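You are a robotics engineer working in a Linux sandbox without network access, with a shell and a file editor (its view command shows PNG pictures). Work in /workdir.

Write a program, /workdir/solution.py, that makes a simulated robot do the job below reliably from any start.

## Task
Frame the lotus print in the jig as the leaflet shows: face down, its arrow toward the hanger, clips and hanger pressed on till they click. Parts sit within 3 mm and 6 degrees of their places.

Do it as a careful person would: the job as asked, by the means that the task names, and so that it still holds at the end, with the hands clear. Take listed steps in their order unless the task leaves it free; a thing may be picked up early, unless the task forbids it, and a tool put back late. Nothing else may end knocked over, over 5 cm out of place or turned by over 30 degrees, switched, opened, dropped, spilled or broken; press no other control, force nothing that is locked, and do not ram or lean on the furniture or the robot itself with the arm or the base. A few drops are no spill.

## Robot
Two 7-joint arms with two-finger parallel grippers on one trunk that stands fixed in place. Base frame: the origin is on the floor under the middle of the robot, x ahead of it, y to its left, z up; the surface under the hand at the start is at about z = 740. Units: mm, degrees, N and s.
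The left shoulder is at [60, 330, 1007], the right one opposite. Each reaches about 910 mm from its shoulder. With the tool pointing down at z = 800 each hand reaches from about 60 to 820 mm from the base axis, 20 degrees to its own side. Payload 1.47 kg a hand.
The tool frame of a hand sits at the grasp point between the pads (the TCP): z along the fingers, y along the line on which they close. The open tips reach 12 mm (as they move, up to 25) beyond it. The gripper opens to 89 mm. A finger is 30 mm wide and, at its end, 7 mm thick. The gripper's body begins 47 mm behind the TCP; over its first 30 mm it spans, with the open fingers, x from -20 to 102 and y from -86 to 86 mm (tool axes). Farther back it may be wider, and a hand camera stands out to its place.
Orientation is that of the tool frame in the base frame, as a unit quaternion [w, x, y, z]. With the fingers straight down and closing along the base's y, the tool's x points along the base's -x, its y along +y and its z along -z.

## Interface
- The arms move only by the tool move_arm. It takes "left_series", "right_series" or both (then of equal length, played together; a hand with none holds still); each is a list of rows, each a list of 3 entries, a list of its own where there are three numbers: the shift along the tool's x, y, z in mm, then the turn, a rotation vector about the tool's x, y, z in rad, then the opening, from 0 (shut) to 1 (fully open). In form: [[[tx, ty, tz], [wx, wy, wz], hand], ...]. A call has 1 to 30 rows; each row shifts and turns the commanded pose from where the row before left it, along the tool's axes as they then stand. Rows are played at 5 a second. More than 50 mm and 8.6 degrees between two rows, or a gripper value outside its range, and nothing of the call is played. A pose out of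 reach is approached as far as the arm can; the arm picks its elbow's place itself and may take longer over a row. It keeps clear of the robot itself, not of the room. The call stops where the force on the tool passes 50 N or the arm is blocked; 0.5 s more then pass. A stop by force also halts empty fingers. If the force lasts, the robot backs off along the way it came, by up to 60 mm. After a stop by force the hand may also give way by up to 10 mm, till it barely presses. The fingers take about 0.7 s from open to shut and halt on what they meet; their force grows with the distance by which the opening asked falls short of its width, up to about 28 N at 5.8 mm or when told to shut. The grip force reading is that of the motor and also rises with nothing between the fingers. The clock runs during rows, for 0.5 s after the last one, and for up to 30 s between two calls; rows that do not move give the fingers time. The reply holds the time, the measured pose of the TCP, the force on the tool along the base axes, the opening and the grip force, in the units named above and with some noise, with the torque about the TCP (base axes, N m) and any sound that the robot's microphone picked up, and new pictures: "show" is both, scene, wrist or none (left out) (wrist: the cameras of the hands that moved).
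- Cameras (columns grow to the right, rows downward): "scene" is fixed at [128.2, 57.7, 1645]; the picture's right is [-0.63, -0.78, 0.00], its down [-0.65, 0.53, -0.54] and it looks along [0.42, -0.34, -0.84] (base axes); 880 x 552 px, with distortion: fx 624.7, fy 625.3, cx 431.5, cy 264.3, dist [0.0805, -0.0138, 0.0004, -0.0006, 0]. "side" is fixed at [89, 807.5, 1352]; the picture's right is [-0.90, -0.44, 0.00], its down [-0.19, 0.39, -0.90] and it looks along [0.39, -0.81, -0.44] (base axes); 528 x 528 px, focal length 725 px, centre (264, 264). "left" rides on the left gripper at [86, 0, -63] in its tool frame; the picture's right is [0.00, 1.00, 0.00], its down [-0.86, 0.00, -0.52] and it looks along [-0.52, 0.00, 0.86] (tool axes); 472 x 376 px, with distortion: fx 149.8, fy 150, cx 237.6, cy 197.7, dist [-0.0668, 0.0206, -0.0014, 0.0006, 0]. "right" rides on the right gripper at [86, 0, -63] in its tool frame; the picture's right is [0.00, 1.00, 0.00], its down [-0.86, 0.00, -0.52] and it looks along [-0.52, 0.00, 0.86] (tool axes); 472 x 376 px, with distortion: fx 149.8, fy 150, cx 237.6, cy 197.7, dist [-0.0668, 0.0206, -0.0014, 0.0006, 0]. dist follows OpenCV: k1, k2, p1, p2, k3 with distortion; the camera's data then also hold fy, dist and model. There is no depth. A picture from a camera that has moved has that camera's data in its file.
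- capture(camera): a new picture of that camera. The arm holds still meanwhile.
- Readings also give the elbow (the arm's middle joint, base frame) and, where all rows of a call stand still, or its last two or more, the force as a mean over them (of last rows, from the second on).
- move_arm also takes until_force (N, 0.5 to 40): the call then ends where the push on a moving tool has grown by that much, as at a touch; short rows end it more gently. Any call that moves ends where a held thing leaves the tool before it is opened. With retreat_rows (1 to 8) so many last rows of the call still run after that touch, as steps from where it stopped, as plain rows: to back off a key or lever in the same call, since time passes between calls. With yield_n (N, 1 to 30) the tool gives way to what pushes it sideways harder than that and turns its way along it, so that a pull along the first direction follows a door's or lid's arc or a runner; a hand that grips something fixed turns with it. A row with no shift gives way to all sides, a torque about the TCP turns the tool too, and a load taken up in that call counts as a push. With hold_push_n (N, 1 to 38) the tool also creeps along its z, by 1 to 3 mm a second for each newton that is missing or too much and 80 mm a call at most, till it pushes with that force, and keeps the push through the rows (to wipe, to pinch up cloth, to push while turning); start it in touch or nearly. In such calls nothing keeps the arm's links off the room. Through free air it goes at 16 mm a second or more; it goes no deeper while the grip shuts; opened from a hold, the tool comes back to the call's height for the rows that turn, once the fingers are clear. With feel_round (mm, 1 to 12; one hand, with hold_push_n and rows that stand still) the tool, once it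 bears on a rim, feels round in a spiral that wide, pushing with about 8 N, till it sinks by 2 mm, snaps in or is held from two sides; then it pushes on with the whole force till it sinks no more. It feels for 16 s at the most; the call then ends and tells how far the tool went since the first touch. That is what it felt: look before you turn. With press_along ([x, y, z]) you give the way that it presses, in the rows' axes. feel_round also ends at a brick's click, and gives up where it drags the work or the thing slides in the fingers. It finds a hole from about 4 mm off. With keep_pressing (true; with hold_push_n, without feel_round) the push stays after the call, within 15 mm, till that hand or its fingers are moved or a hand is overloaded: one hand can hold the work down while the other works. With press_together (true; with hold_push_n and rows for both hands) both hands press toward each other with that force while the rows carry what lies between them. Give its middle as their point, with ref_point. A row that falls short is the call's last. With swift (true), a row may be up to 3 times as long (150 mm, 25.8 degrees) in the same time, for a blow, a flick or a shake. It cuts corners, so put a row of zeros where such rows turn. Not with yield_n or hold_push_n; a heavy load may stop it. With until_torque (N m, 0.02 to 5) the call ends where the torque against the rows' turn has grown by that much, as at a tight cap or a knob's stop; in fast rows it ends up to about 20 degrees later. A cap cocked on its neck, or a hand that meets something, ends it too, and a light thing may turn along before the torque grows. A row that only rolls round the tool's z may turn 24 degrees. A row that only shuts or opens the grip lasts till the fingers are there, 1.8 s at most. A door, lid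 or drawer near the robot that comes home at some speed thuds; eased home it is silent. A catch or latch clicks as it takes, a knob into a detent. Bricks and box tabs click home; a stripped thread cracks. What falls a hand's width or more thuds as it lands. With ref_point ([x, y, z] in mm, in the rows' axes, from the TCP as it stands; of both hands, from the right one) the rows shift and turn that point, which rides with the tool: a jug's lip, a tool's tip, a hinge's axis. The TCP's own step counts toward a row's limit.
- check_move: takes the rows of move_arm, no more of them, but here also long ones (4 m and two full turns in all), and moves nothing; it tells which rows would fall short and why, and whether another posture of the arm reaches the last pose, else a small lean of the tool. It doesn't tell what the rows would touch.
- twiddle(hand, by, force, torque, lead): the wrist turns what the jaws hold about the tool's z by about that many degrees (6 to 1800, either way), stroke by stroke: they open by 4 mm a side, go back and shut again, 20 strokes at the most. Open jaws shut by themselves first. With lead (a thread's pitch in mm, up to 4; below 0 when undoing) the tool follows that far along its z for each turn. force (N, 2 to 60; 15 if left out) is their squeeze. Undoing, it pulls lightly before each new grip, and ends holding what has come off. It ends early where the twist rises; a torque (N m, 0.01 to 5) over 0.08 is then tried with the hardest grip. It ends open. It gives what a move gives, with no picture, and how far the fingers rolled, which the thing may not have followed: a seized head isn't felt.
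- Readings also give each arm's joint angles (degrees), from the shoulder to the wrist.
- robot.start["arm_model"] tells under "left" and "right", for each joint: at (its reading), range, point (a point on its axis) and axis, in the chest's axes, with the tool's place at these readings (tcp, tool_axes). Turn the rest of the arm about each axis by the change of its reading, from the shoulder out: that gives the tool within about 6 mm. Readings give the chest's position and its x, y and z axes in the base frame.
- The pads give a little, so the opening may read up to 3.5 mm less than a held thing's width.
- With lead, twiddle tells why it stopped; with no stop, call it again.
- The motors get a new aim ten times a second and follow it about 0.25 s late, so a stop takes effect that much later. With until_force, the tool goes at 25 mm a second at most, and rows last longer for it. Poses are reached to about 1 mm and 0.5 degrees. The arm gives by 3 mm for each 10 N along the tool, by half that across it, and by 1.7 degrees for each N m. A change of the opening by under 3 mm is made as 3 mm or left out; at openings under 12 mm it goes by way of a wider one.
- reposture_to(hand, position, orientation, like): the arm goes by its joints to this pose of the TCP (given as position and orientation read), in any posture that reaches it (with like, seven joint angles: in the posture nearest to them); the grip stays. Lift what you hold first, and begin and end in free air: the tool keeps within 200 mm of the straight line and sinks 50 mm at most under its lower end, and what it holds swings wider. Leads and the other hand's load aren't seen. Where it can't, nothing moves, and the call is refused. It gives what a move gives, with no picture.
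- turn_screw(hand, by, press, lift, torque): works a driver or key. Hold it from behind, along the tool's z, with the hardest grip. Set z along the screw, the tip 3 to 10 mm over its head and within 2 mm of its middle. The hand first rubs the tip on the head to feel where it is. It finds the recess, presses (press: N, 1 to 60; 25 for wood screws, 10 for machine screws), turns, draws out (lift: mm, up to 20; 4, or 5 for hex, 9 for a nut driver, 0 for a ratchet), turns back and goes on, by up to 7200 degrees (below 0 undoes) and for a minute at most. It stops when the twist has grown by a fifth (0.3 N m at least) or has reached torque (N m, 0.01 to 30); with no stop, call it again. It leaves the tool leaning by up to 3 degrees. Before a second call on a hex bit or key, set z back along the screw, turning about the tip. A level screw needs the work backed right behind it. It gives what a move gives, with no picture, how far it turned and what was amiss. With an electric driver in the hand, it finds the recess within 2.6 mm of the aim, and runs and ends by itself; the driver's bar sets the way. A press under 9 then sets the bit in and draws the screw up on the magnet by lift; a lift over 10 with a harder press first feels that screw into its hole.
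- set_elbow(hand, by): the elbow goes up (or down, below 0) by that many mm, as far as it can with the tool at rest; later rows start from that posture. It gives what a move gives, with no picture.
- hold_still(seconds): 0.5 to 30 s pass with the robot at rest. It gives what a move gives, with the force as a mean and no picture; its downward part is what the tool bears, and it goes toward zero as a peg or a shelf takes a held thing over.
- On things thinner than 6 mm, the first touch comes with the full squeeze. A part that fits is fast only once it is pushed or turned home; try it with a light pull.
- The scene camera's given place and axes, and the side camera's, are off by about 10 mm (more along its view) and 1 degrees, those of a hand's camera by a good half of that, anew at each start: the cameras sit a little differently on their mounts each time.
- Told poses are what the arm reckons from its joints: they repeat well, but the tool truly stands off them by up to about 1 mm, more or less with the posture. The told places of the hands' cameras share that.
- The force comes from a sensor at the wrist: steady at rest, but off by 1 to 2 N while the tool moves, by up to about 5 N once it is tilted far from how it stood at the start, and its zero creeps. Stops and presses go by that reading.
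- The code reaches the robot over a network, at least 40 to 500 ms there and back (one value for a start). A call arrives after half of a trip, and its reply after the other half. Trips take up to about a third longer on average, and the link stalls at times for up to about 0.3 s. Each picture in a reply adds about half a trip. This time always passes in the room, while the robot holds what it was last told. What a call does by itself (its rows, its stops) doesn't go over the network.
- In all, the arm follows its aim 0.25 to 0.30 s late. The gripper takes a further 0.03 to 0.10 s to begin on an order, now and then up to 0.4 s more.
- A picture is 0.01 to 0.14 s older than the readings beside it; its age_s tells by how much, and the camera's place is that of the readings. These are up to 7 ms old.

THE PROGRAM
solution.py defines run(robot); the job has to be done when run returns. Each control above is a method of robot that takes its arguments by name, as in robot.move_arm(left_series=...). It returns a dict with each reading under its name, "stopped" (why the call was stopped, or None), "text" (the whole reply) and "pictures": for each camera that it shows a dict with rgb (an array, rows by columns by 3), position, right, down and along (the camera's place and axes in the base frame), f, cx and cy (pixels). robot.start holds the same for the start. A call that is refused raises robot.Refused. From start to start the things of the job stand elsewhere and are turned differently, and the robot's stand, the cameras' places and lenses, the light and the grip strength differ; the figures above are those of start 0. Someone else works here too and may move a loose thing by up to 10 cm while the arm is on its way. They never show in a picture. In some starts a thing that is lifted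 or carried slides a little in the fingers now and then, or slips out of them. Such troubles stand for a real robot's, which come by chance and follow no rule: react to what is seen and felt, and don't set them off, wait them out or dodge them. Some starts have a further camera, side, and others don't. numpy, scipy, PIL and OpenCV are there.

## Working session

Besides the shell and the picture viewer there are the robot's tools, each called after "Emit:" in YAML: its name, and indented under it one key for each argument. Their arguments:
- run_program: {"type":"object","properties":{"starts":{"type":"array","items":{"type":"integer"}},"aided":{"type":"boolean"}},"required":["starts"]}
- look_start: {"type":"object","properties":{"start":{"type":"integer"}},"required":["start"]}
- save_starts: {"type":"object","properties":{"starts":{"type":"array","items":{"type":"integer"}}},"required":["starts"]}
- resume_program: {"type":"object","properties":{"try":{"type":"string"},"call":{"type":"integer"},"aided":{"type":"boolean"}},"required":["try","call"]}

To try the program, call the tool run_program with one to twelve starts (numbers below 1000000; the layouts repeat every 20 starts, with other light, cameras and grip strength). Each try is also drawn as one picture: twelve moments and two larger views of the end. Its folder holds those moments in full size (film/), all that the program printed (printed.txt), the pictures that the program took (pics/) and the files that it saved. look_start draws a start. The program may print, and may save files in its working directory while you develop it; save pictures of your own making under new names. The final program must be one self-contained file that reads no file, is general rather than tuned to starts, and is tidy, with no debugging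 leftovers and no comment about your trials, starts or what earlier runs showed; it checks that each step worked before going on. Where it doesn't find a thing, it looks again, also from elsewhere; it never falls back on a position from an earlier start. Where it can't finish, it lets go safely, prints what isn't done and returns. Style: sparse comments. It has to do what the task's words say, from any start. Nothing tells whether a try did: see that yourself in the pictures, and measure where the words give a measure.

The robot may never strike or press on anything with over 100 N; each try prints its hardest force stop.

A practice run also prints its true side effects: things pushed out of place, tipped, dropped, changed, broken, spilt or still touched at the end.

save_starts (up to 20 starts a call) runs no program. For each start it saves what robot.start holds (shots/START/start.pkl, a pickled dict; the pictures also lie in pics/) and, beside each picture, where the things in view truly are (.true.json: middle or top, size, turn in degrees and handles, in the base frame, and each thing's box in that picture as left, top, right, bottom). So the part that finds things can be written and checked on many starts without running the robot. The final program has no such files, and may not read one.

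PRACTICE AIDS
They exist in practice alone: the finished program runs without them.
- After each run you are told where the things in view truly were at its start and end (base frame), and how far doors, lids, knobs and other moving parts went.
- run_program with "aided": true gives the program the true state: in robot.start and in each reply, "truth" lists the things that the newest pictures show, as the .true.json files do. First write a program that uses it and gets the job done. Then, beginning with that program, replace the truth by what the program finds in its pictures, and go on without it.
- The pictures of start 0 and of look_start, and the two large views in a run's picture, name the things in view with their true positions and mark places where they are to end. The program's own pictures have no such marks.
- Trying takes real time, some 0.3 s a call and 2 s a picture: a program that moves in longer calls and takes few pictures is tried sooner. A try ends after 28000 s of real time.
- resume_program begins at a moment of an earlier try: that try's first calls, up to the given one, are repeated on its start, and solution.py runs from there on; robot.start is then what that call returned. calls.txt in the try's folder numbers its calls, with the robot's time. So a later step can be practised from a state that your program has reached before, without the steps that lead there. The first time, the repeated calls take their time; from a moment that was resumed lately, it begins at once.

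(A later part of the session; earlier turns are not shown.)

```bash
cd /workdir && cat src/p6_job.py
```

```text
# Seats in the jig's axes.
BAR_SEATS = {"right bar": ("long bar", flat(0, -SHORT, 0)), "left bar": ("long bar", flat(0, SHORT, 0, 180)),
             "near bar": ("plain short bar", flat(-LONG, 0, 0, -90)), "far bar": ("pinned short bar", flat(LONG, 0, 0, 90))}
CORNERS = {"near right": (-1, -1), "near left": (-1, 1), "far right": (1, -1), "far left": (1, 1)}
PART_SEATS = {f"{name} key": ("key", flat(x * (LONG - 14), y * (SHORT - 14), BAR_HEIGHT - 6, -45 * x * y)) for name, (x, y) in CORNERS.items()}
PART_SEATS |= {f"{name} clip": ("clip", flat(x * 45, y * (SHORT - PIN_INSET), BAR_HEIGHT + 7, -90 * y)) for name, (x, y) in CORNERS.items()}
PART_SEATS["hanger"] = "hanger", flat(LONG - PIN_INSET, 0, BAR_HEIGHT + 7)
LAYERS = ("pane", "mount", "print", "backing")
LIP, REBATE_X, REBATE_Y = 4.0, LONG - BAR_WIDTH, SHORT - BAR_WIDTH
FORWARD, LEAN = 135.0, 35.0
BOARD = Body([box(-155, 155, -140, 140, -BOARD_HEIGHT, 0)])
LEAFLET = Body([box(190 + 10 * k, 600, -420, 420, -12, 17.3 * k + 5) for k in range(17)])
WALL = Body([box(-600, 600, -700, -335, -8, 900)])
SHEET_ROOM = Body([box(-SHEET_HALF - 1.5, SHEET_HALF + 1.5, -6, 6, 0, SHEET_HEIGHT + 1)])


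class Bench:
    """What is known of the things on the table, and the looks that keep it up to date."""

    def __init__(self, robot):
        self.arm = Arm(robot)
        self.jig = self.rack = self.board = self.front = None
        self.standing, self.room, self.loose, self.seated = dict.fromkeys(SLOTS, 0.0), {}, [], {}
        self.variations = itertools.cycle([(0, 0), (-40, 10), (40, -10)])
        self.offsets, self.doubts = {True: [(0, 0)] * 2, False: [(-0.5, 0)] * 2}, []

    def fixtures(self):
        scene = [(JIG_BASE, self.jig), (JIG_BLOCKS, self.jig)]
        return scene + ([] if self.rack is None else [(PLATE, self.rack), (RAILS, self.rack)])

    def all_things(self):
        return self.loose + [thing for thing, _ in self.seated.values()]

    def things(self, without=None):
        for thing, seat in self.seated.values():
            thing.T = self.jig @ seat
        if self.arm.held:
            self.arm.held.T = self.arm.pose @ self.arm.held.in_hand
        return [(thing.body, thing.T) for thing in self.all_things() if thing is not without]

    def standing_sheets(self):
        return [(SHEETS[name], sheet_pose(self.rack, name, slid)) for name, slid in self.standing.items() if self.rack is not None]

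    def scene(self, without=None):
        """All that can hide a thing."""
        return self.fixtures() + self.standing_sheets() + self.things(without)

    def bars(self, without=None):
        return [thing for thing in self.all_things() if "bar" in thing.kind and thing is not without]

    def ground(self, *without):
        """All that a loose thing may lie on."""
        scene = self.fixtures() + [(thing.body, self.jig @ seat) for thing, seat in self.seated.values() if thing.kind not in PARTS]
        scene += [(bar.body, bar.T) for bar in self.bars() if bar in self.loose and bar not in without]
        return Relief(scene + ([] if self.board is None else [(BOARD, self.board)]), self.jig[2, 3] - JIG_FLOOR)

    def relief(self, without=None, sheets=True):
        """All that the hand must keep clear of."""
        if self.jig is None:
            return Relief([(LEAFLET, shift(450, -260, TABLE + JIG_FLOOR))], TABLE + 160)
        scene = self.fixtures() + self.things(without if self.arm.held is None else self.arm.held)
        scene += [(PIN, thing.T @ shift(x, PIN_INSET, BAR_HEIGHT)) for thing in self.all_things()
                  if thing is not without and thing is not self.arm.held for x in PINS.get(thing.kind, ())]
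        if self.rack is None:
            scene += [(Body([box(-200, 200, -600, -160, 0, 130)]), self.jig), (LEAFLET, shift(*self.jig[:3, 3]))]
        else:
            scene += [(SHEET_ROOM, sheet_pose(self.rack, name, slid)) for name, slid in self.standing.items() if sheets]
            scene += [(WALL, shift(*self.rack[:3, 3])), (LEAFLET, shift(min(self.jig[0, 3], self.rack[0, 3]), self.rack[1, 3] + 270, self.jig[2, 3]))]
        if self.board is not None:
            scene.append((BOARD, self.board))
        return Relief(scene, self.jig[2, 3] - JIG_FLOOR + (30 if self.board is None else 0))

    def see(self, target, yaw, height, back=40, pitch=5, width=WIDE):
        """Takes a picture of a target from about there, or from as near to that as the arm goes easily."""
        relief, options = self.relief(), []
        for swing, nearer in itertools.product((0, 20, -20, 45, -45), (0, 40, -40, 80, 120)):
            T = viewpoint(target + nearer * unit((SHOULDER - target) * (1, 1, 0)), yaw + swing, height, back, pitch)
            lift = max(12 - relief.hand_gap(T, width, 8, self.arm.load()), 0)
            T = shift(z=lift) @ T
            options.append((abs(swing) + abs(nearer) + lift + 200 * max(strain(T) - 0.5, 0), T))
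        return self.arm.travel(min(options, key=lambda item: item[0])[1], relief, None if self.arm.held else width, look=True)

    def feel_height(self, point, yaw=180, above=14, below=4):
        """Lowers the shut fingers on a point of the jig; gives how far above it they touch."""
        arm, T = self.arm, self.jig @ hand(np.asarray(point) + Z * tip_reach(0), yaw)
        arm.travel(shift(z=above) @ T, self.relief(), 0, 2)
        arm.zero = arm.force
        arm.touch(shift(z=-below) @ T)
        return arm.pose[2, 3] - T[2, 3]

    def calibrate(self):
        """Finds the jig, and on it how the camera sits on the hand."""
        for y in -260, -100, -420, -260:
            self.jig = None
            self.jig = rough_jig([self.see(np.array([490, y, TABLE]), 180, 400, 20, 15)])
            if self.jig is None:
                continue
            stations = (180, 230, 40, 15, WIDE), (120, 220, 50, 10, 40), (65, 170, 50, -5, WIDE), (215, 140, 60, 0, 16), (270, 160, 40, 0, WIDE)
            self.jig = fit_camera_and_jig([self.see(self.jig[:3, 3], *station) for station in stations])
            if self.jig is not None:
                height = self.feel_height((0, 0, 0))
                log('floor', P(self.jig), height)  #dbg
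                self.arm.rise(40)
                if abs(height) < 3:
                    self.jig = shift(z=height) @ self.jig
                    return
        raise Trouble("the jig is not to be found")

    def sight_jig(self, view):
        """Refits the jig in a picture; tells whether it is still about where it was."""
        for radii in (2, 1.5, 1.2), (5, 3, 2, 1.5, 1.2):
            jig, share, tried = fit_jig([view], self.jig, self.fixtures()[2:] + self.standing_sheets() + self.things(), radii)
            log('jig', (inv(self.jig) @ jig)[:3, 3], share, tried)  #dbg
            if share > (0.8 if radii[0] == 2 else 0.55) and tried > 40:
                self.jig = jig
                return True
        return False

    def find_jig(self):
        for yaw in 180, 230, 130:
            view = self.see(self.jig[:3, 3], yaw, 300, 50, 10)
            if self.sight_jig(view):
                return
            before, rough = self.jig, rough_jig([view], self.standing_sheets() + [(thing.body, thing.T) for thing in self.loose])
            for self.jig in nearby(flat(*rough[:2, 3], before[2, 3], yaw_of(rough)), 4) if rough is not None else ():
                if self.sight_jig(view):
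                    return
            self.jig = before
        raise Trouble("the jig is not to be found")

    def find_rack(self):
        for y, yaw in (-280, 180), (-200, 220), (-340, 150):
            views = [self.see(self.jig[:3, 3] + (dx, y, 0), yaw + swing, 360, 60, 10) for dx, swing in ((0, 0), (-90, 40))]
            rack = find_rack(views, self.jig, self.standing)
            if rack is not None:
                self.rack = rack
                return
        raise Trouble("the rack is not to be found")

    def sight_rack(self, views):
        """Refits the rack in some pictures; if it has been moved, finds it anew and gives up the step."""
        rack, share, tried = fit_rack(views, self.rack, self.standing, self.fixtures()[:2] + self.things(), (4, 3, 2, 1.5, 1.2))
        log('rack', (inv(self.rack) @ rack)[:3, 3], share, tried)  #dbg
        if share < 0.4 and tried > 40:
            self.find_rack()
            raise Trouble("the rack has been moved")
        self.rack = rack

    def find_bars(self):
        kinds = [kind for name, (kind, _) in BAR_SEATS.items() if name not in self.seated]
        halves = [LONG if kind == "long bar" else SHORT for kind in kinds]
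        for dy, swing in (0, 0), (-90, -50), (50, 30):
            views = [self.see(self.jig[:3, 3] + (dx, y + dy, 0), yaw + swing, height, back, 10)
                     for dx, y, yaw, height, back in ((0, 290, 200, 330, 70), (-20, 260, 270, 280, 40))]
            found = find_bars(views, self.jig, halves)
            if len(found) == len(halves):
                break
        else:
            raise Trouble("a bar is not to be found")
        found.sort(key=lambda item: (-item[0], pin_contrast(views, item[1])))
        self.loose = [thing for thing in self.loose if thing.kind in PARTS] + [Thing(kind, BARS[half], T) for kind, (half, T) in zip(kinds, found)]
        if self.board is None:
            middles = [bar.middle for bar in self.loose if bar.kind not in PARTS]
            self.board = flat(*np.median(middles, 0)[:2], self.jig[2, 3] - JIG_FLOOR + BOARD_HEIGHT, np.median([wrap(yaw_of(T), 180) for _, T in found]))
        for bar in self.bars():
            if bar in self.loose and abs(bar.T[2, 3] - self.board[2, 3]) < 3:
                bar.T = flat(*bar.T[:2, 3], self.board[2, 3], yaw_of(bar.T))

    def feel_bar(self, bar, poses):
        """Touches a bar's top, and takes of its likely poses the one that agrees best."""
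        spot = (22, 12, BAR_HEIGHT)
        felt = apply(bar.T, spot)[2] + self.feel_height(apply(inv(self.jig) @ bar.T, spot), 90 + yaw_of(inv(self.jig) @ bar.T) % 180, 18, 16)
        self.arm.rise(30)
        _, T = max(poses, key=lambda item: item[0] - abs(apply(item[1], spot)[2] - felt) / 20)
        log('felt bar', felt, P(T), felt - apply(T, spot)[2])  #dbg
        bar.T = shift(z=felt - apply(T, spot)[2]) @ T

    def find_fallen_bar(self, bar):
        """Looks for a bar round the place where it was last, and for the loose bars that it may have struck."""
        for swing in 0, 50, -50:
            views = [self.see(np.r_[bar.middle[:2], self.jig[2, 3]], yaw + swing, height, 60, 10) for yaw, height in ((170, 280), (260, 230))]
            self.sight_jig(views[0])
            seats = [self.jig @ seat for name, (kind, seat) in BAR_SEATS.items() if kind == bar.kind and name not in self.seated]
            self.loose.remove(bar)
            poses = fallen_bar_poses(views, bar, self.ground(), self.scene(), seats)
            self.loose.append(bar)
            if not poses:
                continue
            bar.T = poses[0][1]
            for other in [other for other in self.bars(bar) if other in self.loose and apart(other.middle, bar.middle) < 170]:
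                ground = self.ground(other, bar)
                score, T = settle_bar(views, other.body, other.T, ground, self.scene(other))
                other.T = T if score > 0.5 else (fallen_bar_poses(views, other, ground, self.scene(other)) + [(0, other.T)])[0][1]
            if apart(bar.middle, self.jig[:3, 3]) < 125:
                self.feel_bar(bar, poses)
            return
        self.find_bars()

    def find_in_slot(self, sheet):
        """Tells whether a lost sheet stands in its slot."""
        middle = apply(self.rack, (SHEET_X - 20, SLOTS[sheet.kind], 0))
        views = [self.see(middle + y * Y, 180 + y / 4, 260, 50, 10) for y in (-110, 40, 110)]
        slid, share = find_in_slot(views, sheet.kind, self.rack, self.fixtures() + self.standing_sheets())
        if share > 0.45:
            self.loose.remove(sheet)
            self.standing[sheet.kind] = slid
        return share > 0.45

    def find_sheet(self, sheet):
        """Looks for a sheet round the place where it was last: lying, leaning or in its slot."""
        name, level = sheet.kind, self.rack[2, 3]
        railed = self.standing.pop(name, None) is not None
        self.loose = [thing for thing in self.loose if thing is not sheet] + [sheet]
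        if railed and self.find_in_slot(sheet):
            return
        yaw, ground, foot = bearing(sheet.T[:, 0]), self.ground(), grid(shift(), (-88, 89), (-63, 64), 6).reshape(-1, 3)
        for swing, spread, least in (0, 1, 0.5), (35, 1.5, 0.4), (-35, 2.2, 0.25):
            views = [self.see(np.r_[sheet.middle[:2], level] + y * Y, 180 + swing + y / 4, 270, 50, 10) for y in (-120, -10, 100)]
            self.sight_jig(views[2])
            places = grid(shift(*sheet.middle[:2]), (-30 * spread, 31 * spread), (-120 * spread, 71 * spread), 10).reshape(-1, 3)
            starts = [ground.resting(flat(*place, yaw + 7 * spread * k), foot) @ lying(name) for place in places for k in range(-3, 4)]
            starts += [flat(*place + level * Z, yaw_of(self.rack)) @ turn(X * lean) for place in places for lean in range(-40, 41, 8)]
            T, evidence = find_sheet(views, name, starts, self.standing_sheets())
            if evidence > least:
                break
        else:
            if not railed and self.find_in_slot(sheet):
                return
            raise Lost(sheet, "is not to be found")
        turned = [T @ flip for flip in SHEET_FLIPS if name == "print" and shows_arrow(views, T @ flip)]
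        sheet.T = turned[0] if turned else T @ SHEET_FLIPS[int(name == "print" and T[2, 1] < 0 and tilt_of(T) > 45)]
        slid = inv(sheet_pose(self.rack, name)) @ T
        log('sheet found', name, P(inv(self.jig) @ sheet.T @ inv(lying(name))), P(slid), len(turned))  #dbg
        if tilt_of(slid) < 9 and abs(slid[1:3, 3]).max() < 6:
            self.loose.remove(sheet)
            self.standing[name] = slid[0, 3]

    def find_parts(self):
        """Looks for the loose small parts round the rack."""
        yaw, (dx, dy) = yaw_of(self.rack), next(self.variations)
        if self.standing:
            stations = [(SHEET_X, y, 180, 235, 20, 10) for y in (140, 60, 0, -60, -150)]
        else:
            stations = [(SHEET_X, y, 180, 200, 30, 5) for y in (130, 0, -140)]
        stations += [(-100, -130, 130, 200, 50, 5), (-120, 0, 200, 200, 20, 5), (-110, 120, 270, 200, 50, 5)]
        views = [self.see(apply(self.rack, (x + dx, y + dy, 0)), yaw + swing, *rest) for x, y, swing, *rest in stations]
        self.loose = [thing for thing in self.loose if thing.kind not in PARTS or apply(inv(self.rack), thing.middle)[1] > 200]
        self.sight_rack(views)
        self.front = self.front or table_front(views, self.rack)
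        self.room = self.room or {name: room_behind(views, self.rack, name, self.scene()) for name in self.standing}
        for kind in COUNTS:
            self.collect(views, kind, grid(self.rack, (-235, 200), (-250, 200), 2))

    def look_round(self, place, kind):
        """Looks for a small part that has gone astray near a place."""
        place = np.r_[place[:2], self.jig[2, 3]]
        views = [self.see(place, yaw, height, 50, 5) for yaw, height in ((130, 210), (230, 210), (290, 260))]
        self.collect(views, kind, grid(shift(*place), (-160, 160), (-160, 160), 2))

    def missing(self, kind):
        """How many small parts of a kind have not been found."""
        return COUNTS[kind] - sum(thing.kind == kind for thing in self.all_things())

    def collect(self, views, kind, points):
        """Adds to the loose things the likeliest parts of a kind that the views show, as many as are missing."""
        wanted, scene, ground, found = self.missing(kind), self.scene(), self.ground(), []
        points = points[(points[..., 0].max(1) > self.front) & (points[..., 0].mean(1) < min(self.jig[0, 3], self.rack[0, 3]) + 195)]
        points[..., 2] = ground.height(points) + 6
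        for strength, point in spot_parts(views, kind, points, self.standing_sheets()):
            if sum(score > 0.55 for score, _ in found) >= wanted or strength < (0.3 if kind == "clip" else 0.2):
                break
            if any(thing.kind in PARTS and thing.body.distance(thing.T, point) < 8 for thing in self.all_things() + [part for _, part in found]):
                continue
            T, sure = find_part(views, kind, point, scene, ground)
            if sure > LEAST_SURE[kind]:
                found.append((strength * sure, Thing(kind, PARTS[kind], T)))
        self.loose += [part for _, part in sorted(found, key=lambda item: -item[0])[:wanted]]

    def inspect(self, part):
        """Measures a small part from close by, from two sides."""
        relief, point, options = self.relief(), part.middle, []
        hiding = self.standing_sheets() + self.fixtures()
        for yaw, pitch, back in itertools.product(range(0, 360, 20), (0, 15), (45, 15)):
            T = viewpoint(point, yaw, 115, back, pitch)
            lift = max(10 - relief.hand_gap(T, WIDE), 0)
            T = shift(z=lift) @ T
            eye = apply(T, MOUNT[:3, 3])
            if strain(T) < 0.8 and in_sight(eye, point + [(0, 0, 3), (9, 0, 3), (-9, 0, 3), (0, 9, 3), (0, -9, 3)], hiding):
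                options.append((lift + 0.2 * pitch + 0.3 * (45 - back) + 20 * strain(T), unit(point - eye), T))
        if not options:
            raise Trouble(f"the {part.kind} is out of sight")
        now = wrist_turn(self.arm.pose)
        first = min(options, key=lambda item: item[0] + 0.08 * abs(wrist_turn(item[2]) - now))
        second = min(options, key=lambda item: item[0] + 150 * abs(np.linalg.norm(item[1] - first[1]) - 0.5)
                     + 0.08 * abs(wrist_turn(item[2]) - wrist_turn(first[2])))
        views = [self.arm.travel(T, relief, WIDE, look=True) for _, _, T in (first, second)]
        ground = self.ground()
        points = grid(shift(*point), (-30, 31), (-30, 31), 1.5)
        points[..., 2] = ground.height(points) + 6
        spots = [spot for strength, spot in spot_parts(views, part.kind, points, self.standing_sheets()) if strength > 0.3]
        fits = []
        for spot in [point] + sorted(spots, key=lambda spot: apart(spot, point))[:2]:
            fits.append(find_part(views, part.kind, spot, self.scene(part), ground))
            if fits[-1][1] > 0.8:
                break
        T, sure = max(fits, key=lambda item: item[1])
        if sure < 0.85 * LEAST_SURE[part.kind]:
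            raise Lost(part)
        part.T = T @ turn(X * 180) if part.kind == "key" and T[2, 2] < 0 else T
```

```bash
cd /workdir && cat src/p5_grasp.py && cat src/p3_arm.py
```

```text
Grip = collections.namedtuple("Grip", "tool in_hand width opening direct", defaults=(True,))


class Thing:
    def __init__(self, kind, body, T):
        self.kind, self.body, self.T = kind, body, T
        self.grip = self.in_hand = None

    @property
    def middle(self):
        return apply(self.T, self.body.corners.mean(0))


def bar_grip(offset, side, pitch, depth):
    """Tool pose in a bar's axes that has the pads' lowest corner at an offset along it and a depth under its top."""
    T = hand((0, 0, 0), side, pitch)
    corner = apply(T, (-15 * np.sign(pitch), 0, tip_reach(BAR_WIDTH)))
    return shift(*(np.array([offset, BAR_WIDTH / 2, BAR_HEIGHT - depth]) - corner)) @ T


def bar_grips(bar, seat, relief):
    """Yields the grips, best first, with room for the hand both where the bar lies and at its seat."""
    half = bar.body.corners[:, 0].max()
    options = []
    for side, forward, pitch, depth in itertools.product((0, 180), np.arange(40 - half, half - 39, 12), (0, 10, -10, 20, -20), (9, 6.5)):
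        G = bar_grip(forward * (1 if side else -1), side, pitch, depth)
        hard = max(strain(bar.T @ G), strain(shift(z=40) @ bar.T @ G), strain(seat @ G))
        if hard < 1:
            cost = abs(forward - max(half - 95, 0)) / 30 + abs(pitch) / 8 + 4 * hard + 9 - depth
            options += [(cost, G, 11), (cost + 2, G, 6)]
    for _, G, play in sorted(options, key=lambda item: item[0]):
        if min(relief.hand_gap(bar.T @ G, BAR_WIDTH + play, play // 5), relief.hand_gap(seat @ G, BAR_WIDTH + 6, 1)) > 0.7:
            yield Grip(bar.T @ G, inv(G), BAR_WIDTH, BAR_WIDTH + play)


def bar_pushes(bar, relief, ground):
    """Yields (start, end, the bar's pose afterwards) for pushes of the shut fingers on an end of a bar, along it or across it."""
    half, foot, level = bar.body.corners[:, 0].max(), bar_foot(bar.body), flat(*bar.T[:3, 3], yaw_of(bar.T))
    moves = [((end * (half - 14), y), -end * X, distance) for end in (1, -1) for y in (14, 4, 24, -8) for distance in (45, 90)]
    moves += [((end * (half - inset), 14), side * Y, distance) for end in (1, -1) for side in (1, -1) for inset in (32, 14, 0) for distance in (25, 45, 80)]
    for (x, y), way, distance in moves:
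        pivot = level @ shift(-0.41 * half * np.sign(x), 14)
        swing = pivot @ turn(Z * np.degrees(np.arctan(way[1] * distance / (x + 0.41 * half * np.sign(x))))) @ inv(pivot)
        way, after = level[:3, :3] @ way, swing @ shift(*level[:3, 0] * way[0] * distance) @ bar.T
        if ground.gap(line(bar.T, after, 10), foot, 0).min() < min(ground.gap(bar.T, foot, 0), 0) - 2:
            continue
        for yaw in bearing(way) + np.array([90, 270, 0, 180]):
            T = hand(apply(bar.T, (x, y, BAR_HEIGHT)) + Z * (tip_reach(0) - 8), yaw)
            start = next(U for U in (shift(*-back * way) @ T for back in itertools.count(0, 2)) if bar.body.distance(bar.T, apply(U, finger_points(0))).min() > 3.5)
            end = shift(*(distance + 4) * way) @ start
            if max(strain(start), strain(end)) < 0.9 and relief.hand_gap(line(start, end, 4), 0, 2).min() > 1:
                yield start, end, after
                break


def sheet_grips(sheet, relief, can_lay):
    """Yields the face grips, best first, of a sheet that lies or leans anyhow; each with the lift that turns it to the pads."""
    thick, options = THICK[sheet.kind], []
    for (E, half), (other, _) in zip(SHEET_EDGES, SHEET_EDGES[2:] + SHEET_EDGES[:2]):
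        edge = sheet.T @ E
        up = np.copysign(1, edge[2, 1])
        for along, yaw, bite, angle, clear in itertools.product(np.arange(-4, 5) * (half - 24) / 4, (0, 180), (13, 9), range(0, 46, 9), (11, 5, 2.5)):
            T = edge @ shift(along) @ turn(X * -up * angle) @ hand((0, up * (13 - clear - thick / 2), tip_reach(26) - bite), yaw)
            in_hand = inv(E @ hand((along, 0, tip_reach(thick) - bite), yaw))
            if tilt_of(T) > 116:
                risen = sheet.T @ other @ turn(X * up * angle) @ inv(other) @ inv(in_hand)
                cost = angle / 9 + abs(along) / 25 + 9 / clear + (13 - bite) / 2 + 2 * (half < 70) + max(130 - tilt_of(T), 0) / 5
                options.append((cost + 4 * strain(T), Grip(T, in_hand, thick, 26), risen))
    for _, grip, risen in sorted(options, key=lambda item: item[0]):
        way = [grip.tool @ shift(z=-back) for back in (0, 12, 30)]
        if (strain(grip.tool) < 1 and relief.gap(way, finger_points(26), 2).min() > 1.5
                and relief.gap(way, housing_points(26), 4).min() > 4 and can_lay(grip.in_hand)):
            yield grip, risen


def edge_push(sheet, point, way, distance, relief, width=70):
    """Start, end and opening for a push of one pad on a point of a lying sheet's edge, with the other finger above the sheet; or None."""
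    slope = np.degrees(np.arctan2(*(sheet.middle - point) @ np.c_[Z, way]))
    for flip in 90, -90:
        T = turn(np.cross(way, Z) * (5 + max(slope, 0))) @ hand((0, 0, 0), bearing(way) + flip)
        tip = min(apply(T, [(0, side * width / 2, tip_reach(width)) for side in (1, -1)]), key=lambda tip: tip[2])
        T = shift(*point - 6 * way - THICK[sheet.kind] * Z - tip) @ T
        poses = [shift(*way * step) @ T for step in np.arange(0, max(distance, 0) + 7, 3)]
        lift = max(-relief.gap(poses, finger_points(width), 1).min() - 0.6, 0)
        if distance > 1 and lift < 0.5 + 1.25 * THICK[sheet.kind] and strain(T) < 0.8 and relief.gap(poses, housing_points(width), 4).min() + lift > 4:
            return shift(z=lift) @ T, shift(*way * (distance + 6) + lift * Z) @ T, width
    return None


def pinches(part, lane):
    """Ways to pinch a small part, in its axes: the closing line, the width and where the pads can bear."""
    square = np.array(list(itertools.product(np.linspace(-6, 6, 5), repeat=2)))
    if part.kind == "key":
        flanks = [(x, 0, z) for x in (-9, 9) for z in np.linspace(-6, 6, 5)]
        askew = lane @ part.T[:3, :3]
        return [(X, 18, np.insert(square, 0, 0, 1)), (Y, 12, np.array(flanks)), (Z, 12, np.insert(square * (1.4, 0.7), 2, 0, 1)),
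                (askew, round(np.ptp(part.body.corners @ askew)) + 0.5, np.outer(np.linspace(-6, 6, 5), part.T[2, :3]))]
    end, hub = part.body.corners[:, 0].max(), np.outer(np.linspace(-7, 7, 8), Z)
    return [(apply(turn(Z * angle), Y), 14, hub) for angle in range(0, 180, 15)] + [
        (Z, 14, np.c_[np.r_[disc(0, 0, 6.5, 12), disc(0, 0, 3, 6)], np.zeros(18)]),
        (X, end + 7, np.array([((end - 7) / 2, y, -6) for y in (-2, 0, 2)]))]


def pad_faces(width):
    x, z = np.meshgrid(np.linspace(-15.5, 15.5, 17), tip_reach(width) - np.arange(0, 20, 2.0))
    return np.concatenate([np.c_[x.ravel(), np.full(x.size, side * width / 2), z.ravel()] for side in (1, -1)])


def tipping(kind, in_hand):
    """The tool pitch at which to set a held part down, and its tilt from upright then."""
    pitches = np.arange(-20, 66, 2.5)
    up = in_hand[0, 2] * np.sin(np.radians(pitches)) - in_hand[2, 2] * np.cos(np.radians(pitches))
    tilts = np.degrees(np.arccos(np.clip(abs(up) if kind == "key" else up, -1, 1)))
    best = (tilts + 0.05 * abs(pitches)).argmin()
    return pitches[best], tilts[best]


def is_upright(part):
    return min(tilt_of(part.T), 180 - tilt_of(part.T) if part.kind == "key" else 180) < 8


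def pinch_options(part, relief, lane):
    """Yields (cost, tool pose, the part's pose in the hand, width, whether the pads hold it true)."""
    for axis, width, patch in pinches(part, lane):
        across, patch = part.T[:3, :3] @ axis, apply(part.T, patch)
        for y, pitch in itertools.product((across, -across) if abs(across[2]) < 0.36 else (), (0, 12, -12, 24, -24, 36)):
            R = np.eye(4)
            R[:3, 0] = unit(np.cross(y, -Z))
            R[:3, 1:3] = np.c_[y, np.cross(R[:3, 0], y)]
            R = R @ turn(Y * pitch)
            local = apply(inv(R), patch)
            for roll in (0, 9, -9, 18, -18) if part.kind == "key" else (0,):
                middle = shift(*patch.mean(0))
                rolled = middle @ R @ turn(X * roll) @ inv(middle @ R)
                near = rolled @ middle @ R @ shift(z=-32)
                hard = strain(near)
                if hard >= 1 or relief.gap([near @ shift(x) for x in (-13, 0, 13)], housing_points(width), 0).max() < 0:
                    continue
                for slide, bite in itertools.product((0, 3, -3, 6, -6, 9, -9, 13, -13, 17, -17), (3, 4.5, 6, 8, 10, 12)):
                    x, tip = local[:, 0].mean() - slide, local[:, 2].min() + bite
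                    inset = np.minimum(tip - local[:, 2], 15 - abs(local[:, 0] - x))
                    if inset.max() < 2.5 + abs(roll) / 6:
                        continue
                    true = part.kind != "key" or width == 18 or np.ptp(local[inset > 0.5][:, ::2], axis=0).max() > 13
                    T = R @ shift(x, local[:, 1].mean(), tip - tip_reach(width))
                    cost = (abs(pitch) + abs(slide) + 4 * abs(roll)) / 12 + 3 * hard + 9 / inset.max() + 12 * (inset.max() < 3.5)
                    yield cost + 2 * (width > 20) + 12 * abs(y[2]) + 2 * (not true) + (width == 12), rolled @ T, inv(T) @ part.T, width, true


def part_grips(part, relief, lane, can_seat):
    """Yields the grips of a small part, best first: those that let it be seated at once, then those that let it be set upright."""
    options = []
    for cost, T, in_hand, width, true in pinch_options(part, relief, lane):
        pitch, tilt = tipping(part.kind, in_hand)
        down, corners = turn(Y * pitch)[2, :3], np.array([(x, 0, tip_reach(width)) for x in (-15, 15)])
        sticks_out = (apply(in_hand, part.body.corners) @ down).max() - (corners @ down).max()
        direct = bool(true and is_upright(part) and sticks_out > 4.5)
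        detour = 10 + max(3 - sticks_out, 0) / 2 + (tilt / 10 if tilt < 33 else 12 + min(max(tilt - 60, 0) / 3, 14))
        for tight, margin, play in (0, 3, 8), (3, 2, 8), (25, 1, 5):
            grip = Grip(T, in_hand, width, width + play, True)
            options += [(cost + tight, margin, grip)] * direct + [(cost + tight + detour, margin, grip._replace(direct=False))]
    for _, margin, grip in sorted(options, key=lambda item: item[0]):
        if (relief.gap(grip.tool, finger_points(grip.opening), margin) > min(margin, 1.5)
                and relief.gap([grip.tool @ shift(z=-back) for back in (0, 12, 30)], housing_points(grip.opening), 4).min() > 4
                and part.body.distance(grip.in_hand, pad_faces(grip.width + 4)).min() > 1.3 and (not grip.direct or can_seat(grip.in_hand))):
            yield grip
def wire_points(prisms, spacing):
    body = Body(prisms)
    a, b = body.corners[body.edges.T]
    return np.concatenate([np.linspace(p, q, int(np.linalg.norm(q - p) / spacing) + 2) for p, q in zip(a, b)])


WIRES = {kind: wire_points(body.prisms, 3) for kind, body in PARTS.items()}


@functools.lru_cache(64)
def finger_points(width):
    y, z = width / 2, tip_reach(width)
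    blade = [(x, y + out, z - up) for out, up in ((0, 0), (3.5, 0), (7, 0), (0, 8), (7, 8), (0, 20), (7, 20)) for x in np.linspace(-15.5, 15.5, 9)]
    rib = [(x, y + 14, z - up) for up in (12, 24) for x in (-7.5, 0, 7.5)]
    return np.concatenate(both_sides([np.array(blade + rib)]))


HOUSING = wire_points([box(-21, 21, -46, 46, -78, -47), box(-28, 28, -44, 44, -95, -70), prism(disc(0, 0, 40, 8), -150, -85),
                       box(68, 104, -18, 18, -85, -46), box(38, 76, -8, 8, -135, -78), box(-55, -28, -17, 17, -120, -77),
                       prism(disc(0, 0, 62, 8), -380, -150)], 11)


@functools.lru_cache(64)
def housing_points(width):
    y, z = width / 2, tip_reach(width)
    links = [(y + 14, z - 32), (y + 18, z - 40), (y + 26, z - 47), (y + 34, z - 54), (y + 42, z - 62), (y + 42, z - 75)]
    return np.r_[HOUSING, [(x, side * y, z) for y, z in links for side in (1, -1) for x in (-18, -6, 6, 18)]]


class Relief:
    """Height map of a scene, for checking how far things stay above it."""
    CORNER, SIZE = np.array([100.0, -1100.0]), (900, 1600)

    def __init__(self, scene, table):
        self.maps = {0: np.full(self.SIZE, table, np.float32)}
        prisms = [apply(T, V) for body, T in scene for V in body.prisms]
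        for V in sorted(prisms, key=lambda V: V[:, 2].max()):
            hull = cv2.convexHull((V[:, :2] - self.CORNER)[:, ::-1].round().astype(np.int32))
            cv2.fillConvexPoly(self.maps[0], hull, float(max(V[:, 2].max(), table)))

    def height(self, points, margin=0):
        if margin not in self.maps:
            self.maps[margin] = cv2.dilate(self.maps[0], cv2.getStructuringElement(cv2.MORPH_ELLIPSE, (2 * margin + 1,) * 2))
        i, j = np.moveaxis((np.asarray(points)[..., :2] - self.CORNER + 0.5).astype(int), -1, 0)
        return self.maps[margin][i.clip(0, self.SIZE[0] - 1), j.clip(0, self.SIZE[1] - 1)]

    def resting(self, T, foot):
        """Where a thing that is about at pose T comes to rest on the points of its foot."""
        level = flat(*T[:2, 3], 0, yaw_of(T))
        plane = linprog([1, *foot.mean(0)[:2]], -np.c_[np.ones(len(foot)), foot[:, :2]], -self.height(apply(level, foot)), bounds=(None, None)).x
        return level @ shift(z=plane[0]) @ turn(np.degrees(np.arctan([plane[2], -plane[1], 0])))

    def gap(self, poses, points, margin):
        """For each pose, the least height of its points over whatever lies within a margin of them."""
        poses = np.asarray(poses)
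        placed = points @ np.swapaxes(poses[..., :3, :3], -1, -2) + poses[..., None, :3, 3]
        return (placed[..., 2] - self.height(placed, margin)).min(-1)

    def hand_gap(self, poses, width, margin=8, load=None):
        points = np.r_[finger_points(width), housing_points(width)]
        return self.gap(poses, points if load is None else np.r_[points, load], margin)


def heading(T):
    return bearing(T[:3, 3] - SHOULDER)


def yaw_and_lean(T):
    """Splits a tool pose into a yaw and a tilt (a rotation vector in tool axes)."""
    axis = np.cross(-Z, T[:3, 2])
    lean = axis / max(np.linalg.norm(axis), 1e-9) * (180 - tilt_of(T))
    upright = turn(-lean) @ T
    return bearing(-upright[:, 0]), lean @ upright[:3, :3]


def forearm(T):
    """About how the forearm points, in tool axes, with the elbow up."""
    wrist = apply(T, -330 * Z) - SHOULDER
    slope = np.radians(np.clip(8 + 0.016 * np.hypot(*wrist[:2]) + 0.165 * wrist[2], 10, 100))
    return (np.sin(slope) * unit(wrist * (1, 1, 0)) - np.cos(slope) * Z) @ T[:3, :3]


def wrist_turn(T):
    """About what the last joint reads at this pose; it ends near 175 either way."""
    return -bearing(forearm(T))


def strain(T):
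    """0 for a pose that is easy for the arm, 1 at the end of its reach or where its wrist is wound up or straight."""
    wrist, bend = apply(T, -330 * Z) - SHOULDER, np.degrees(np.arccos(forearm(T)[2]))
    return max(0, (abs(wrist_turn(T)) - 130) / 32, (np.linalg.norm(wrist) - 660) / 65, (330 - np.hypot(*wrist[:2])) / 100, (26 - bend) / 14)


def reading_pose(reply, side):
    w, x, y, z = reply[side + "_orientation"]
    T = shift(*reply[side + "_position"])
    T[:3, :3] = Rotation.from_quat([x, y, z, w]).as_matrix()
    return T


def rows_for(start, poses, opening):
    steps = [inv(a) @ b for a, b in zip([start] + poses[:-1], poses)]
    return [[D[:3, 3].tolist(), np.radians(rotvec_of(D)).tolist(), opening] for D in steps]


def line(start, end, step=45.0, degrees=8.0):
    D = inv(start) @ end
    n = int(max(np.linalg.norm(D[:3, 3]) / step, np.linalg.norm(rotvec_of(D)) / degrees)) + 1
    return [start @ shift(*D[:3, 3] * k / n) @ turn(rotvec_of(D) * k / n) for k in range(1, n + 1)]


class Arm:
    """The right arm. Every move is reckoned from the measured pose."""

    def __init__(self, robot):
        self.robot, self.asked, self.held, self.failed, self.zero = robot, WIDE, None, [], np.zeros(3)
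        self.clicked = self.has_taken = False
        self.lens = {"told": MOUNT.copy(), "mount": MOUNT, "gain": np.ones(3, np.float32)}
        self.read(robot.start)

    def read(self, reply):
        self.reply, self.pose = reply, reading_pose(reply, "right")
        self.width, self.force = reply["right_grip_width"], np.array(reply["right_ft_force"])
        self.clicked |= any(sound in str(reply.get("heard")) for sound in ("snap", "click"))
        if self.held and ("left the tool" in str(reply["stopped"]) or self.width < self.held.grip / 3):
            thing, self.held = self.held, None
            thing.T = self.pose @ thing.in_hand
            raise Lost(thing, "slipped out of the fingers")

    def call(self, control, **arguments):
        try:
            self.read(getattr(self.robot, control)(**arguments))
        except self.robot.Refused as refusal:
            raise Trouble(f"{control} was refused: {refusal}") from None

    def play(self, poses, settle=0, look=False, **options):
        """Plays poses as rows. Gives a view if asked to look, else whether a force stopped the call."""
        poses = list(poses) or [self.pose]
        rows = rows_for(self.pose, poses + poses[-1:] * settle, float(np.clip(self.asked / WIDE, 0, 1)))
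        for i in range(0, len(rows), 30):
            show = {"show": "wrist"} if look and i + 30 >= len(rows) else {}
            self.call("move_arm", right_series=rows[i:i + 30], **show, **options)
            if self.reply["stopped"]:
                break
        if look:
            shown = self.reply.get("pictures") or {}
            return View(shown["right"], self.pose, self.width, self.lens) if "right" in shown else self.look()
        return bool(self.reply["stopped"])

    def load(self):
        return apply(self.held.in_hand, wire_points(self.held.body.prisms, 12)) if self.held else None

    def look(self):
        reply = self.robot.capture(camera="right")
        self.clicked |= "snap" in str(reply.get("heard"))
        return View(reply["pictures"]["right"], self.pose, self.width, self.lens)

    def move(self, T, step=45.0, settle=1, **options):
        return self.play(line(self.pose, T, step), settle, **options)

    def rise(self, height, step=45.0, **options):
        return self.move(shift(z=height) @ self.pose, step, **options)

    def jaws(self, width, **options):
        self.asked = width
        return self.play([], 1, **options)

    def touch(self, *way, force=2.0, step=1.5):
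        """Goes slowly through some poses till the push has grown by the force; tells whether it did."""
        legs = list(zip((self.pose,) + way, way))
        step = max(step, sum(np.linalg.norm((b - a)[:3, 3]) for a, b in legs) / (29 - len(legs)))
        return self.play([T for a, b in legs for T in line(a, b, step)], 1, until_force=force)

    def reach(self, *way, force=3.0, step=3.0, spare=2.0):
        """Like touch, but goes on after a stop that does not repeat. Tells whether it got to within spare of the end."""
        for again in range(4):
            before = self.pose
            if not self.touch(*way, force=force, step=step) or np.linalg.norm((self.pose - way[-1])[:3, 3]) < spare:
                return True
            if again and np.linalg.norm((self.pose - before)[:3, 3]) < 2.5:
                break
            way = way[-1:]
        return False

    def push(self, limit):
        """Pushes straight down, little by little, till a click or the force limit; then eases off."""
        inward = unit((SHOULDER - self.pose[:3, 3]) * (1, 1, 0))
        for i in range(int(limit / 2)):
            load = self.force - self.zero
            if self.clicked or load[2] > limit:
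                break
            self.move(shift(*0.13 * load * (1, 1, 0) + (2 if i else 3.5) * (0.3 * inward - Z)) @ self.pose)
            log('push', self.pose[:3, 3], self.force - self.zero, self.clicked)  #dbg
        self.move(shift(*(self.force - self.zero) * (0.13, 0.13, 0.4)) @ self.pose)

    def route(self, T, height, pace):
        """Poses up to a height, across and down to T. The wrist turns the way that it can go, and far only while upright."""
        (yaw0, lean0), (yaw1, lean1) = yaw_and_lean(self.pose), yaw_and_lean(T)
        yaw0 += 360 * round((180 + heading(self.pose) - self.reply["right_joint angles"][6] - yaw0) / 360)
        yaw1 += 360 * round((180 + heading(T) - wrist_turn(T) - yaw1) / 360)
        a, b = np.r_[self.pose[:2, 3], max(self.pose[2, 3], height), yaw0, lean0], np.r_[T[:2, 3], max(T[2, 3], height), yaw1, lean1]
        upright = [np.r_[c[:4], 0, 0, 0] for c in (a, b) if np.linalg.norm(c[4:]) > 20 and abs(yaw1 - yaw0) > 25]
        stops = [a]
        for c in upright + [b]:
            n = int(max(np.linalg.norm((c - stops[-1])[:3]) / 90, np.linalg.norm((c - stops[-1])[3:]) / 18) / pace) + 1
            stops += list(np.linspace(stops[-1], c, n + 1)[1:])
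        across = [hand(c[:3], c[3]) @ turn(c[4:]) for c in stops]
        up = line(self.pose, across[0], 45 * pace) if a[2] > self.pose[2, 3] else []
        return up, across[1:], (line(across[-1], T, 45 * pace) if b[2] > T[2, 3] else [])

    def raise_elbow(self):
        reach = unit(apply(self.pose, -330 * Z) - SHOULDER)
        elbow = np.array(self.reply["right_elbow"]) - SHOULDER
        if abs(unit(elbow - elbow @ reach * reach) @ unit(np.cross(Z, reach))) > 0.5:
            self.call("set_elbow", hand="right", by=250)

    def unwind(self):
        """Brings the arm back to its usual posture, high over the table."""
        self.rise(max(1080 - self.pose[2, 3], 0), 20)
        self.move(shift(*(np.array([450, -280, 1080]) - self.pose[:3, 3])) @ self.pose, 25)
        self.call("reposture_to", hand="right", position=[450, -280, 1080], orientation=[0, 1, 0, 0], like=[0, -15, 0, 115, 0, 80, 5])

    def travel(self, T, relief, width=None, settle=2, **options):
        """Goes to T at the lowest height that keeps the hand and its load clear."""
        widths, load = {self.width, self.width if width is None else width}, self.load()
        for again in False, True:
            if again or self.reply["right_joint angles"][5] < 0:
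                self.unwind()
            elif relief.hand_gap(self.pose, self.width, 3, load) > 4:
                self.raise_elbow()
            for height in np.arange(min(self.pose[2, 3], T[2, 3]), 1200, 12):
                up, across, down = self.route(T, height, 0.42 if self.held else 1.0)
                dense = [U for a, b in zip(([self.pose] + up)[-1:] + across, across) for U in line(a, b, 12)]
                if all(relief.hand_gap(dense, w, 8, load).min() > 7 for w in widths):
                    break
            else:
                raise Trouble("there is no free way for the hand")
            if width is not None and up and abs(width - self.asked) > 3:
                self.play(up)
                up = []
            self.asked = self.asked if width is None else width
            result = self.play(up + up[-1:] + across + (across[-1:] + down if down else []), settle, swift=not self.held, **options)
            if np.linalg.norm((self.pose - T)[:3, 3]) < 8 and np.linalg.norm(rotvec_of(inv(T) @ self.pose)) < 4:
                return result
        raise Trouble("the arm does not get where it should")

    def take(self, thing, grip):
        """Comes down on a thing from close above and shuts the fingers on it."""
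        if not self.reach(grip.tool, force=4):
            self.failed.append(grip.tool)
            raise Lost(thing, "has something in its way")
        self.jaws(0)
        off = (inv(self.pose) @ grip.tool)[:3, 3]
        log('take', thing.kind, grip.width, self.width, off, self.force)  #dbg
        least = max(grip.width - 4.2, grip.width / 3) if grip.direct else grip.width / 3
        if not least < self.width < grip.width + (2 if grip.direct else 4):
            self.failed.append(grip.tool)
            self.jaws(grip.opening)
            raise Lost(thing, "was missed by the fingers")
        self.held, self.has_taken = thing, True
        thing.grip, thing.in_hand = grip.width, shift(off[0], 0, off[2]) @ grip.in_hand

    def is_new(self, tool, reach=7):
        """Whether a tool pose is unlike those that have failed."""
        return not any(np.linalg.norm((T - tool)[:3, 3]) < reach and np.linalg.norm(rotvec_of(inv(T) @ tool)) < 10 for T in self.failed)

    def untried(self, grips):
        return (grip for grip in grips if self.is_new(grip.tool))

    def release(self, play=6.0, **options):
        thing, self.held = self.held, None
        thing.T = self.pose @ thing.in_hand
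        return self.jaws(thing.grip + play, **options)

    def park_left(self):
        """Takes the left hand out of the way, above everything on the table."""
        start = reading_pose(self.reply, "left")
        up = shift(z=max(1050 - start[2, 3], 0)) @ start
        aside = shift(400 - up[0, 3], 480 - up[1, 3]) @ up
        self.call("move_arm", left_series=rows_for(start, line(start, up) + line(up, aside), 1.0)[:30])


def viewpoint(target, yaw, height, back=0.0, pitch=0.0):
    """Tool pose that has the camera a height over the target, and back from it on the camera's side."""
    T = hand((0, 0, 0), yaw, pitch)
    return shift(*(np.asarray(target) + apply(turn(Z * yaw), (-back, 0, height)) - (T @ MOUNT)[:3, 3])) @ T
```

```bash
cd /workdir && cp -r src src_ctx13a && cat dev/v1.py && grep -n "far left clip" runs/026_start93/log.txt | head; grep -n "CKPT far left clip" -A60 runs/026_start93/log.txt | cut -c1-220 | head -120
```

```text
import sys; sys.path.insert(0,'/workdir/dev')
exec(open('/workdir/dev/lib.py').read())
run=sys.argv[1]; ns=[int(a) for a in sys.argv[2].split(',')]; 
V={v.n:v for v in load(run)}
if len(sys.argv)>3:
    p=[float(a) for a in sys.argv[3].split(',')]; r=int(sys.argv[4]) if len(sys.argv)>4 else 60
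    ims=[]
    for n in ns:
        v=V[n]; b=around(v,p,r); im=overlay(v,[],b,s=max(1,200//r),gamma=0.8); ims.append(label(cv2.resize(im,(400,400)),n))
else: ims=[up(V[n]) for n in ns]
montage(ims,4 if len(sys.argv)>3 else 3,'/tmp/v.png')
251:[c418 p104] CKPT far left clip 418
453:[c561 p196] real 2138.01 ['the far left clip is not in place']
251:[c418 p104] CKPT far left clip 418
252-[c420 p106] part clip (541.3 -357.7 752.3 y-4.7 t30.3) 0.58 3.85
253-[c420 p106] part clip (542.0 -357.0 749.7 y-5.1 t132.6) 0.58 -1.07
254-[c420 p106] part clip (546.3 -357.6 746.9 y-4.8 t89.4) 0.59 4.59
255-[c420 p106] pinch clip (546.3 -357.6 746.9 y-4.8 t89.4) (np.float64(30.7), np.float64(38.7), False) -95.0 [-15.2  -0.    0. ] [15.   -8.35 23.66]
256-[c422 p107] last look clip 0.98 291.0
257-[c424 p107] take clip 30.7 0.0 [-1.21 -2.96  5.82] [-0.8 -0.8  1.9]
258-[c425 p107] Traceback (most recent call last):
259-  File "solution.py", line 2323, in attempt
260-    step(*arguments)
261-    ~~~~^^^^^^^^^^^^
262-  File "solution.py", line 2099, in seat_part
263-    part, seen = self.start_part(kind, seat)
264-                 ~~~~~~~~~~~~~~~^^^^^^^^^^^^
265-  File "solution.py", line 2068, in start_part
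266-    part = arm.held or self.fetch(kind, seat)
267-                       ~~~~~~~~~~^^^^^^^^^^^^
268-  File "solution.py", line 1968, in fetch
269-    arm.take(part, grip)
270-    ~~~~~~~~^^^^^^^^^^^^
271-  File "solution.py", line 713, in take
272-    raise Lost(thing, "was missed by the fingers")
273-<run_path>.Lost: the clip was missed by the fingers
274-
275-[c429 p110] part clip (539.8 -357.2 752.5 y-22.8 t33.4) 1.0 3.97
276-[c431 p112] part clip (539.2 -359.1 746.9 y-25.6 t180.0) 0.77 1.23
277-[c431 p112] part clip (539.2 -359.1 746.9 y-25.6 t180.0) 0.75 1.22
278-[c431 p112] part clip (539.2 -359.1 746.9 y-25.3 t180.0) 0.79 1.15
279-[c433 p114] part clip (539.3 -359.2 746.9 y-25.9 t180.0) 0.79 1.5
280-[c433 p114] part clip (539.3 -359.2 746.9 y-25.8 t180.0) 0.75 1.53
281-[c433 p114] part clip (539.3 -359.2 746.9 y-25.9 t180.0) 0.78 1.42
282-[c439 p120] rack [1.5  1.   0.01] 0.78 770.0
283-[c439 p120] part hanger (450.7 -653.8 749.2 y53.2 t25.5) 0.92 -0.52
284-[c439 p120] part clip (541.5 -362.4 753.3 y-18.0 t88.3) 0.43 -4.63
285-[c442 p123] part clip (539.7 -359.0 746.9 y-26.6 t180.0) 0.94 -2.94
286-[c444 p125] part clip (539.0 -358.9 746.9 y-26.3 t180.0) 0.76 1.33
287-[c444 p125] part clip (539.0 -358.9 746.9 y-26.6 t180.0) 0.75 1.29
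288-[c444 p125] part clip (539.0 -359.0 746.9 y-26.3 t180.0) 0.78 1.06
289-[c444 p125] Traceback (most recent call last):
290-  File "solution.py", line 2323, in attempt
291-    step(*arguments)
292-    ~~~~^^^^^^^^^^^^
293-  File "solution.py", line 2099, in seat_part
294-    part, seen = self.start_part(kind, seat)
295-                 ~~~~~~~~~~~~~~~^^^^^^^^^^^^
296-  File "solution.py", line 2068, in start_part
297-    part = arm.held or self.fetch(kind, seat)
298-                       ~~~~~~~~~~^^^^^^^^^^^^
299-  File "solution.py", line 1956, in fetch
300-    part = self.choose(kind, seat, grips)
301-  File "solution.py", line 1944, in choose
302-    raise Trouble(f"no {kind} can be reached")
303-<run_path>.Trouble: no clip can be reached
304-
305-[c447 p127] part clip (539.5 -359.1 746.9 y-26.4 t180.0) 0.68 1.66
306-[c447 p127] part clip (539.5 -359.1 746.9 y-26.4 t180.0) 0.64 1.62
307-[c447 p127] part clip (539.6 -359.1 746.9 y-26.3 t180.0) 0.69 0.92
308-[c453 p133] rack [ 0.04 -0.1   0.01] 0.75 727.0
309-[c453 p133] part hanger (450.5 -653.7 749.1 y53.2 t24.9) 0.9 -0.53
310-[c453 p133] part clip (541.7 -362.2 749.2 y-34.2 t154.0) 0.53 -6.73
311-[c453 p133] part clip (540.0 -365.3 755.7 y-19.6 t22.9) 0.55 -4.34
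```

```bash
cd /workdir && python3 dev/v1.py 026_start93 104,105,106,108,109,110,111,113 542,-358,748 45; grep -n "^42[0-6]" runs/026_start93/calls.txt | cut -c1-300; grep -n "c42[1-5]\b" runs/026_start93/moves.txt | cut -c1-400 | head -20; cat runs/026_start93/printed.txt | tail -12; ls runs/026_start93
```

```text
420:420 984.3 s move_arm
421:421 989.1 s move_arm
422:422 992.9 s move_arm
423:423 996.0 s move_arm
424:424 997.4 s move_arm
425:425 999.0 s move_arm
426:426 1000.5 s move_arm
far left clip the clip was missed by the fingers
far left clip no clip can be reached
far left clip the clip is not where it was
far left clip no clip can be reached
far left clip no clip can be reached
far left clip the clip is not where it was
far left clip no clip can be reached
Not done: the far left clip is not in place
calls.txt
ckpt
film
film.png
log.txt
moves.txt
pics
printed.txt
solution.py
views
```

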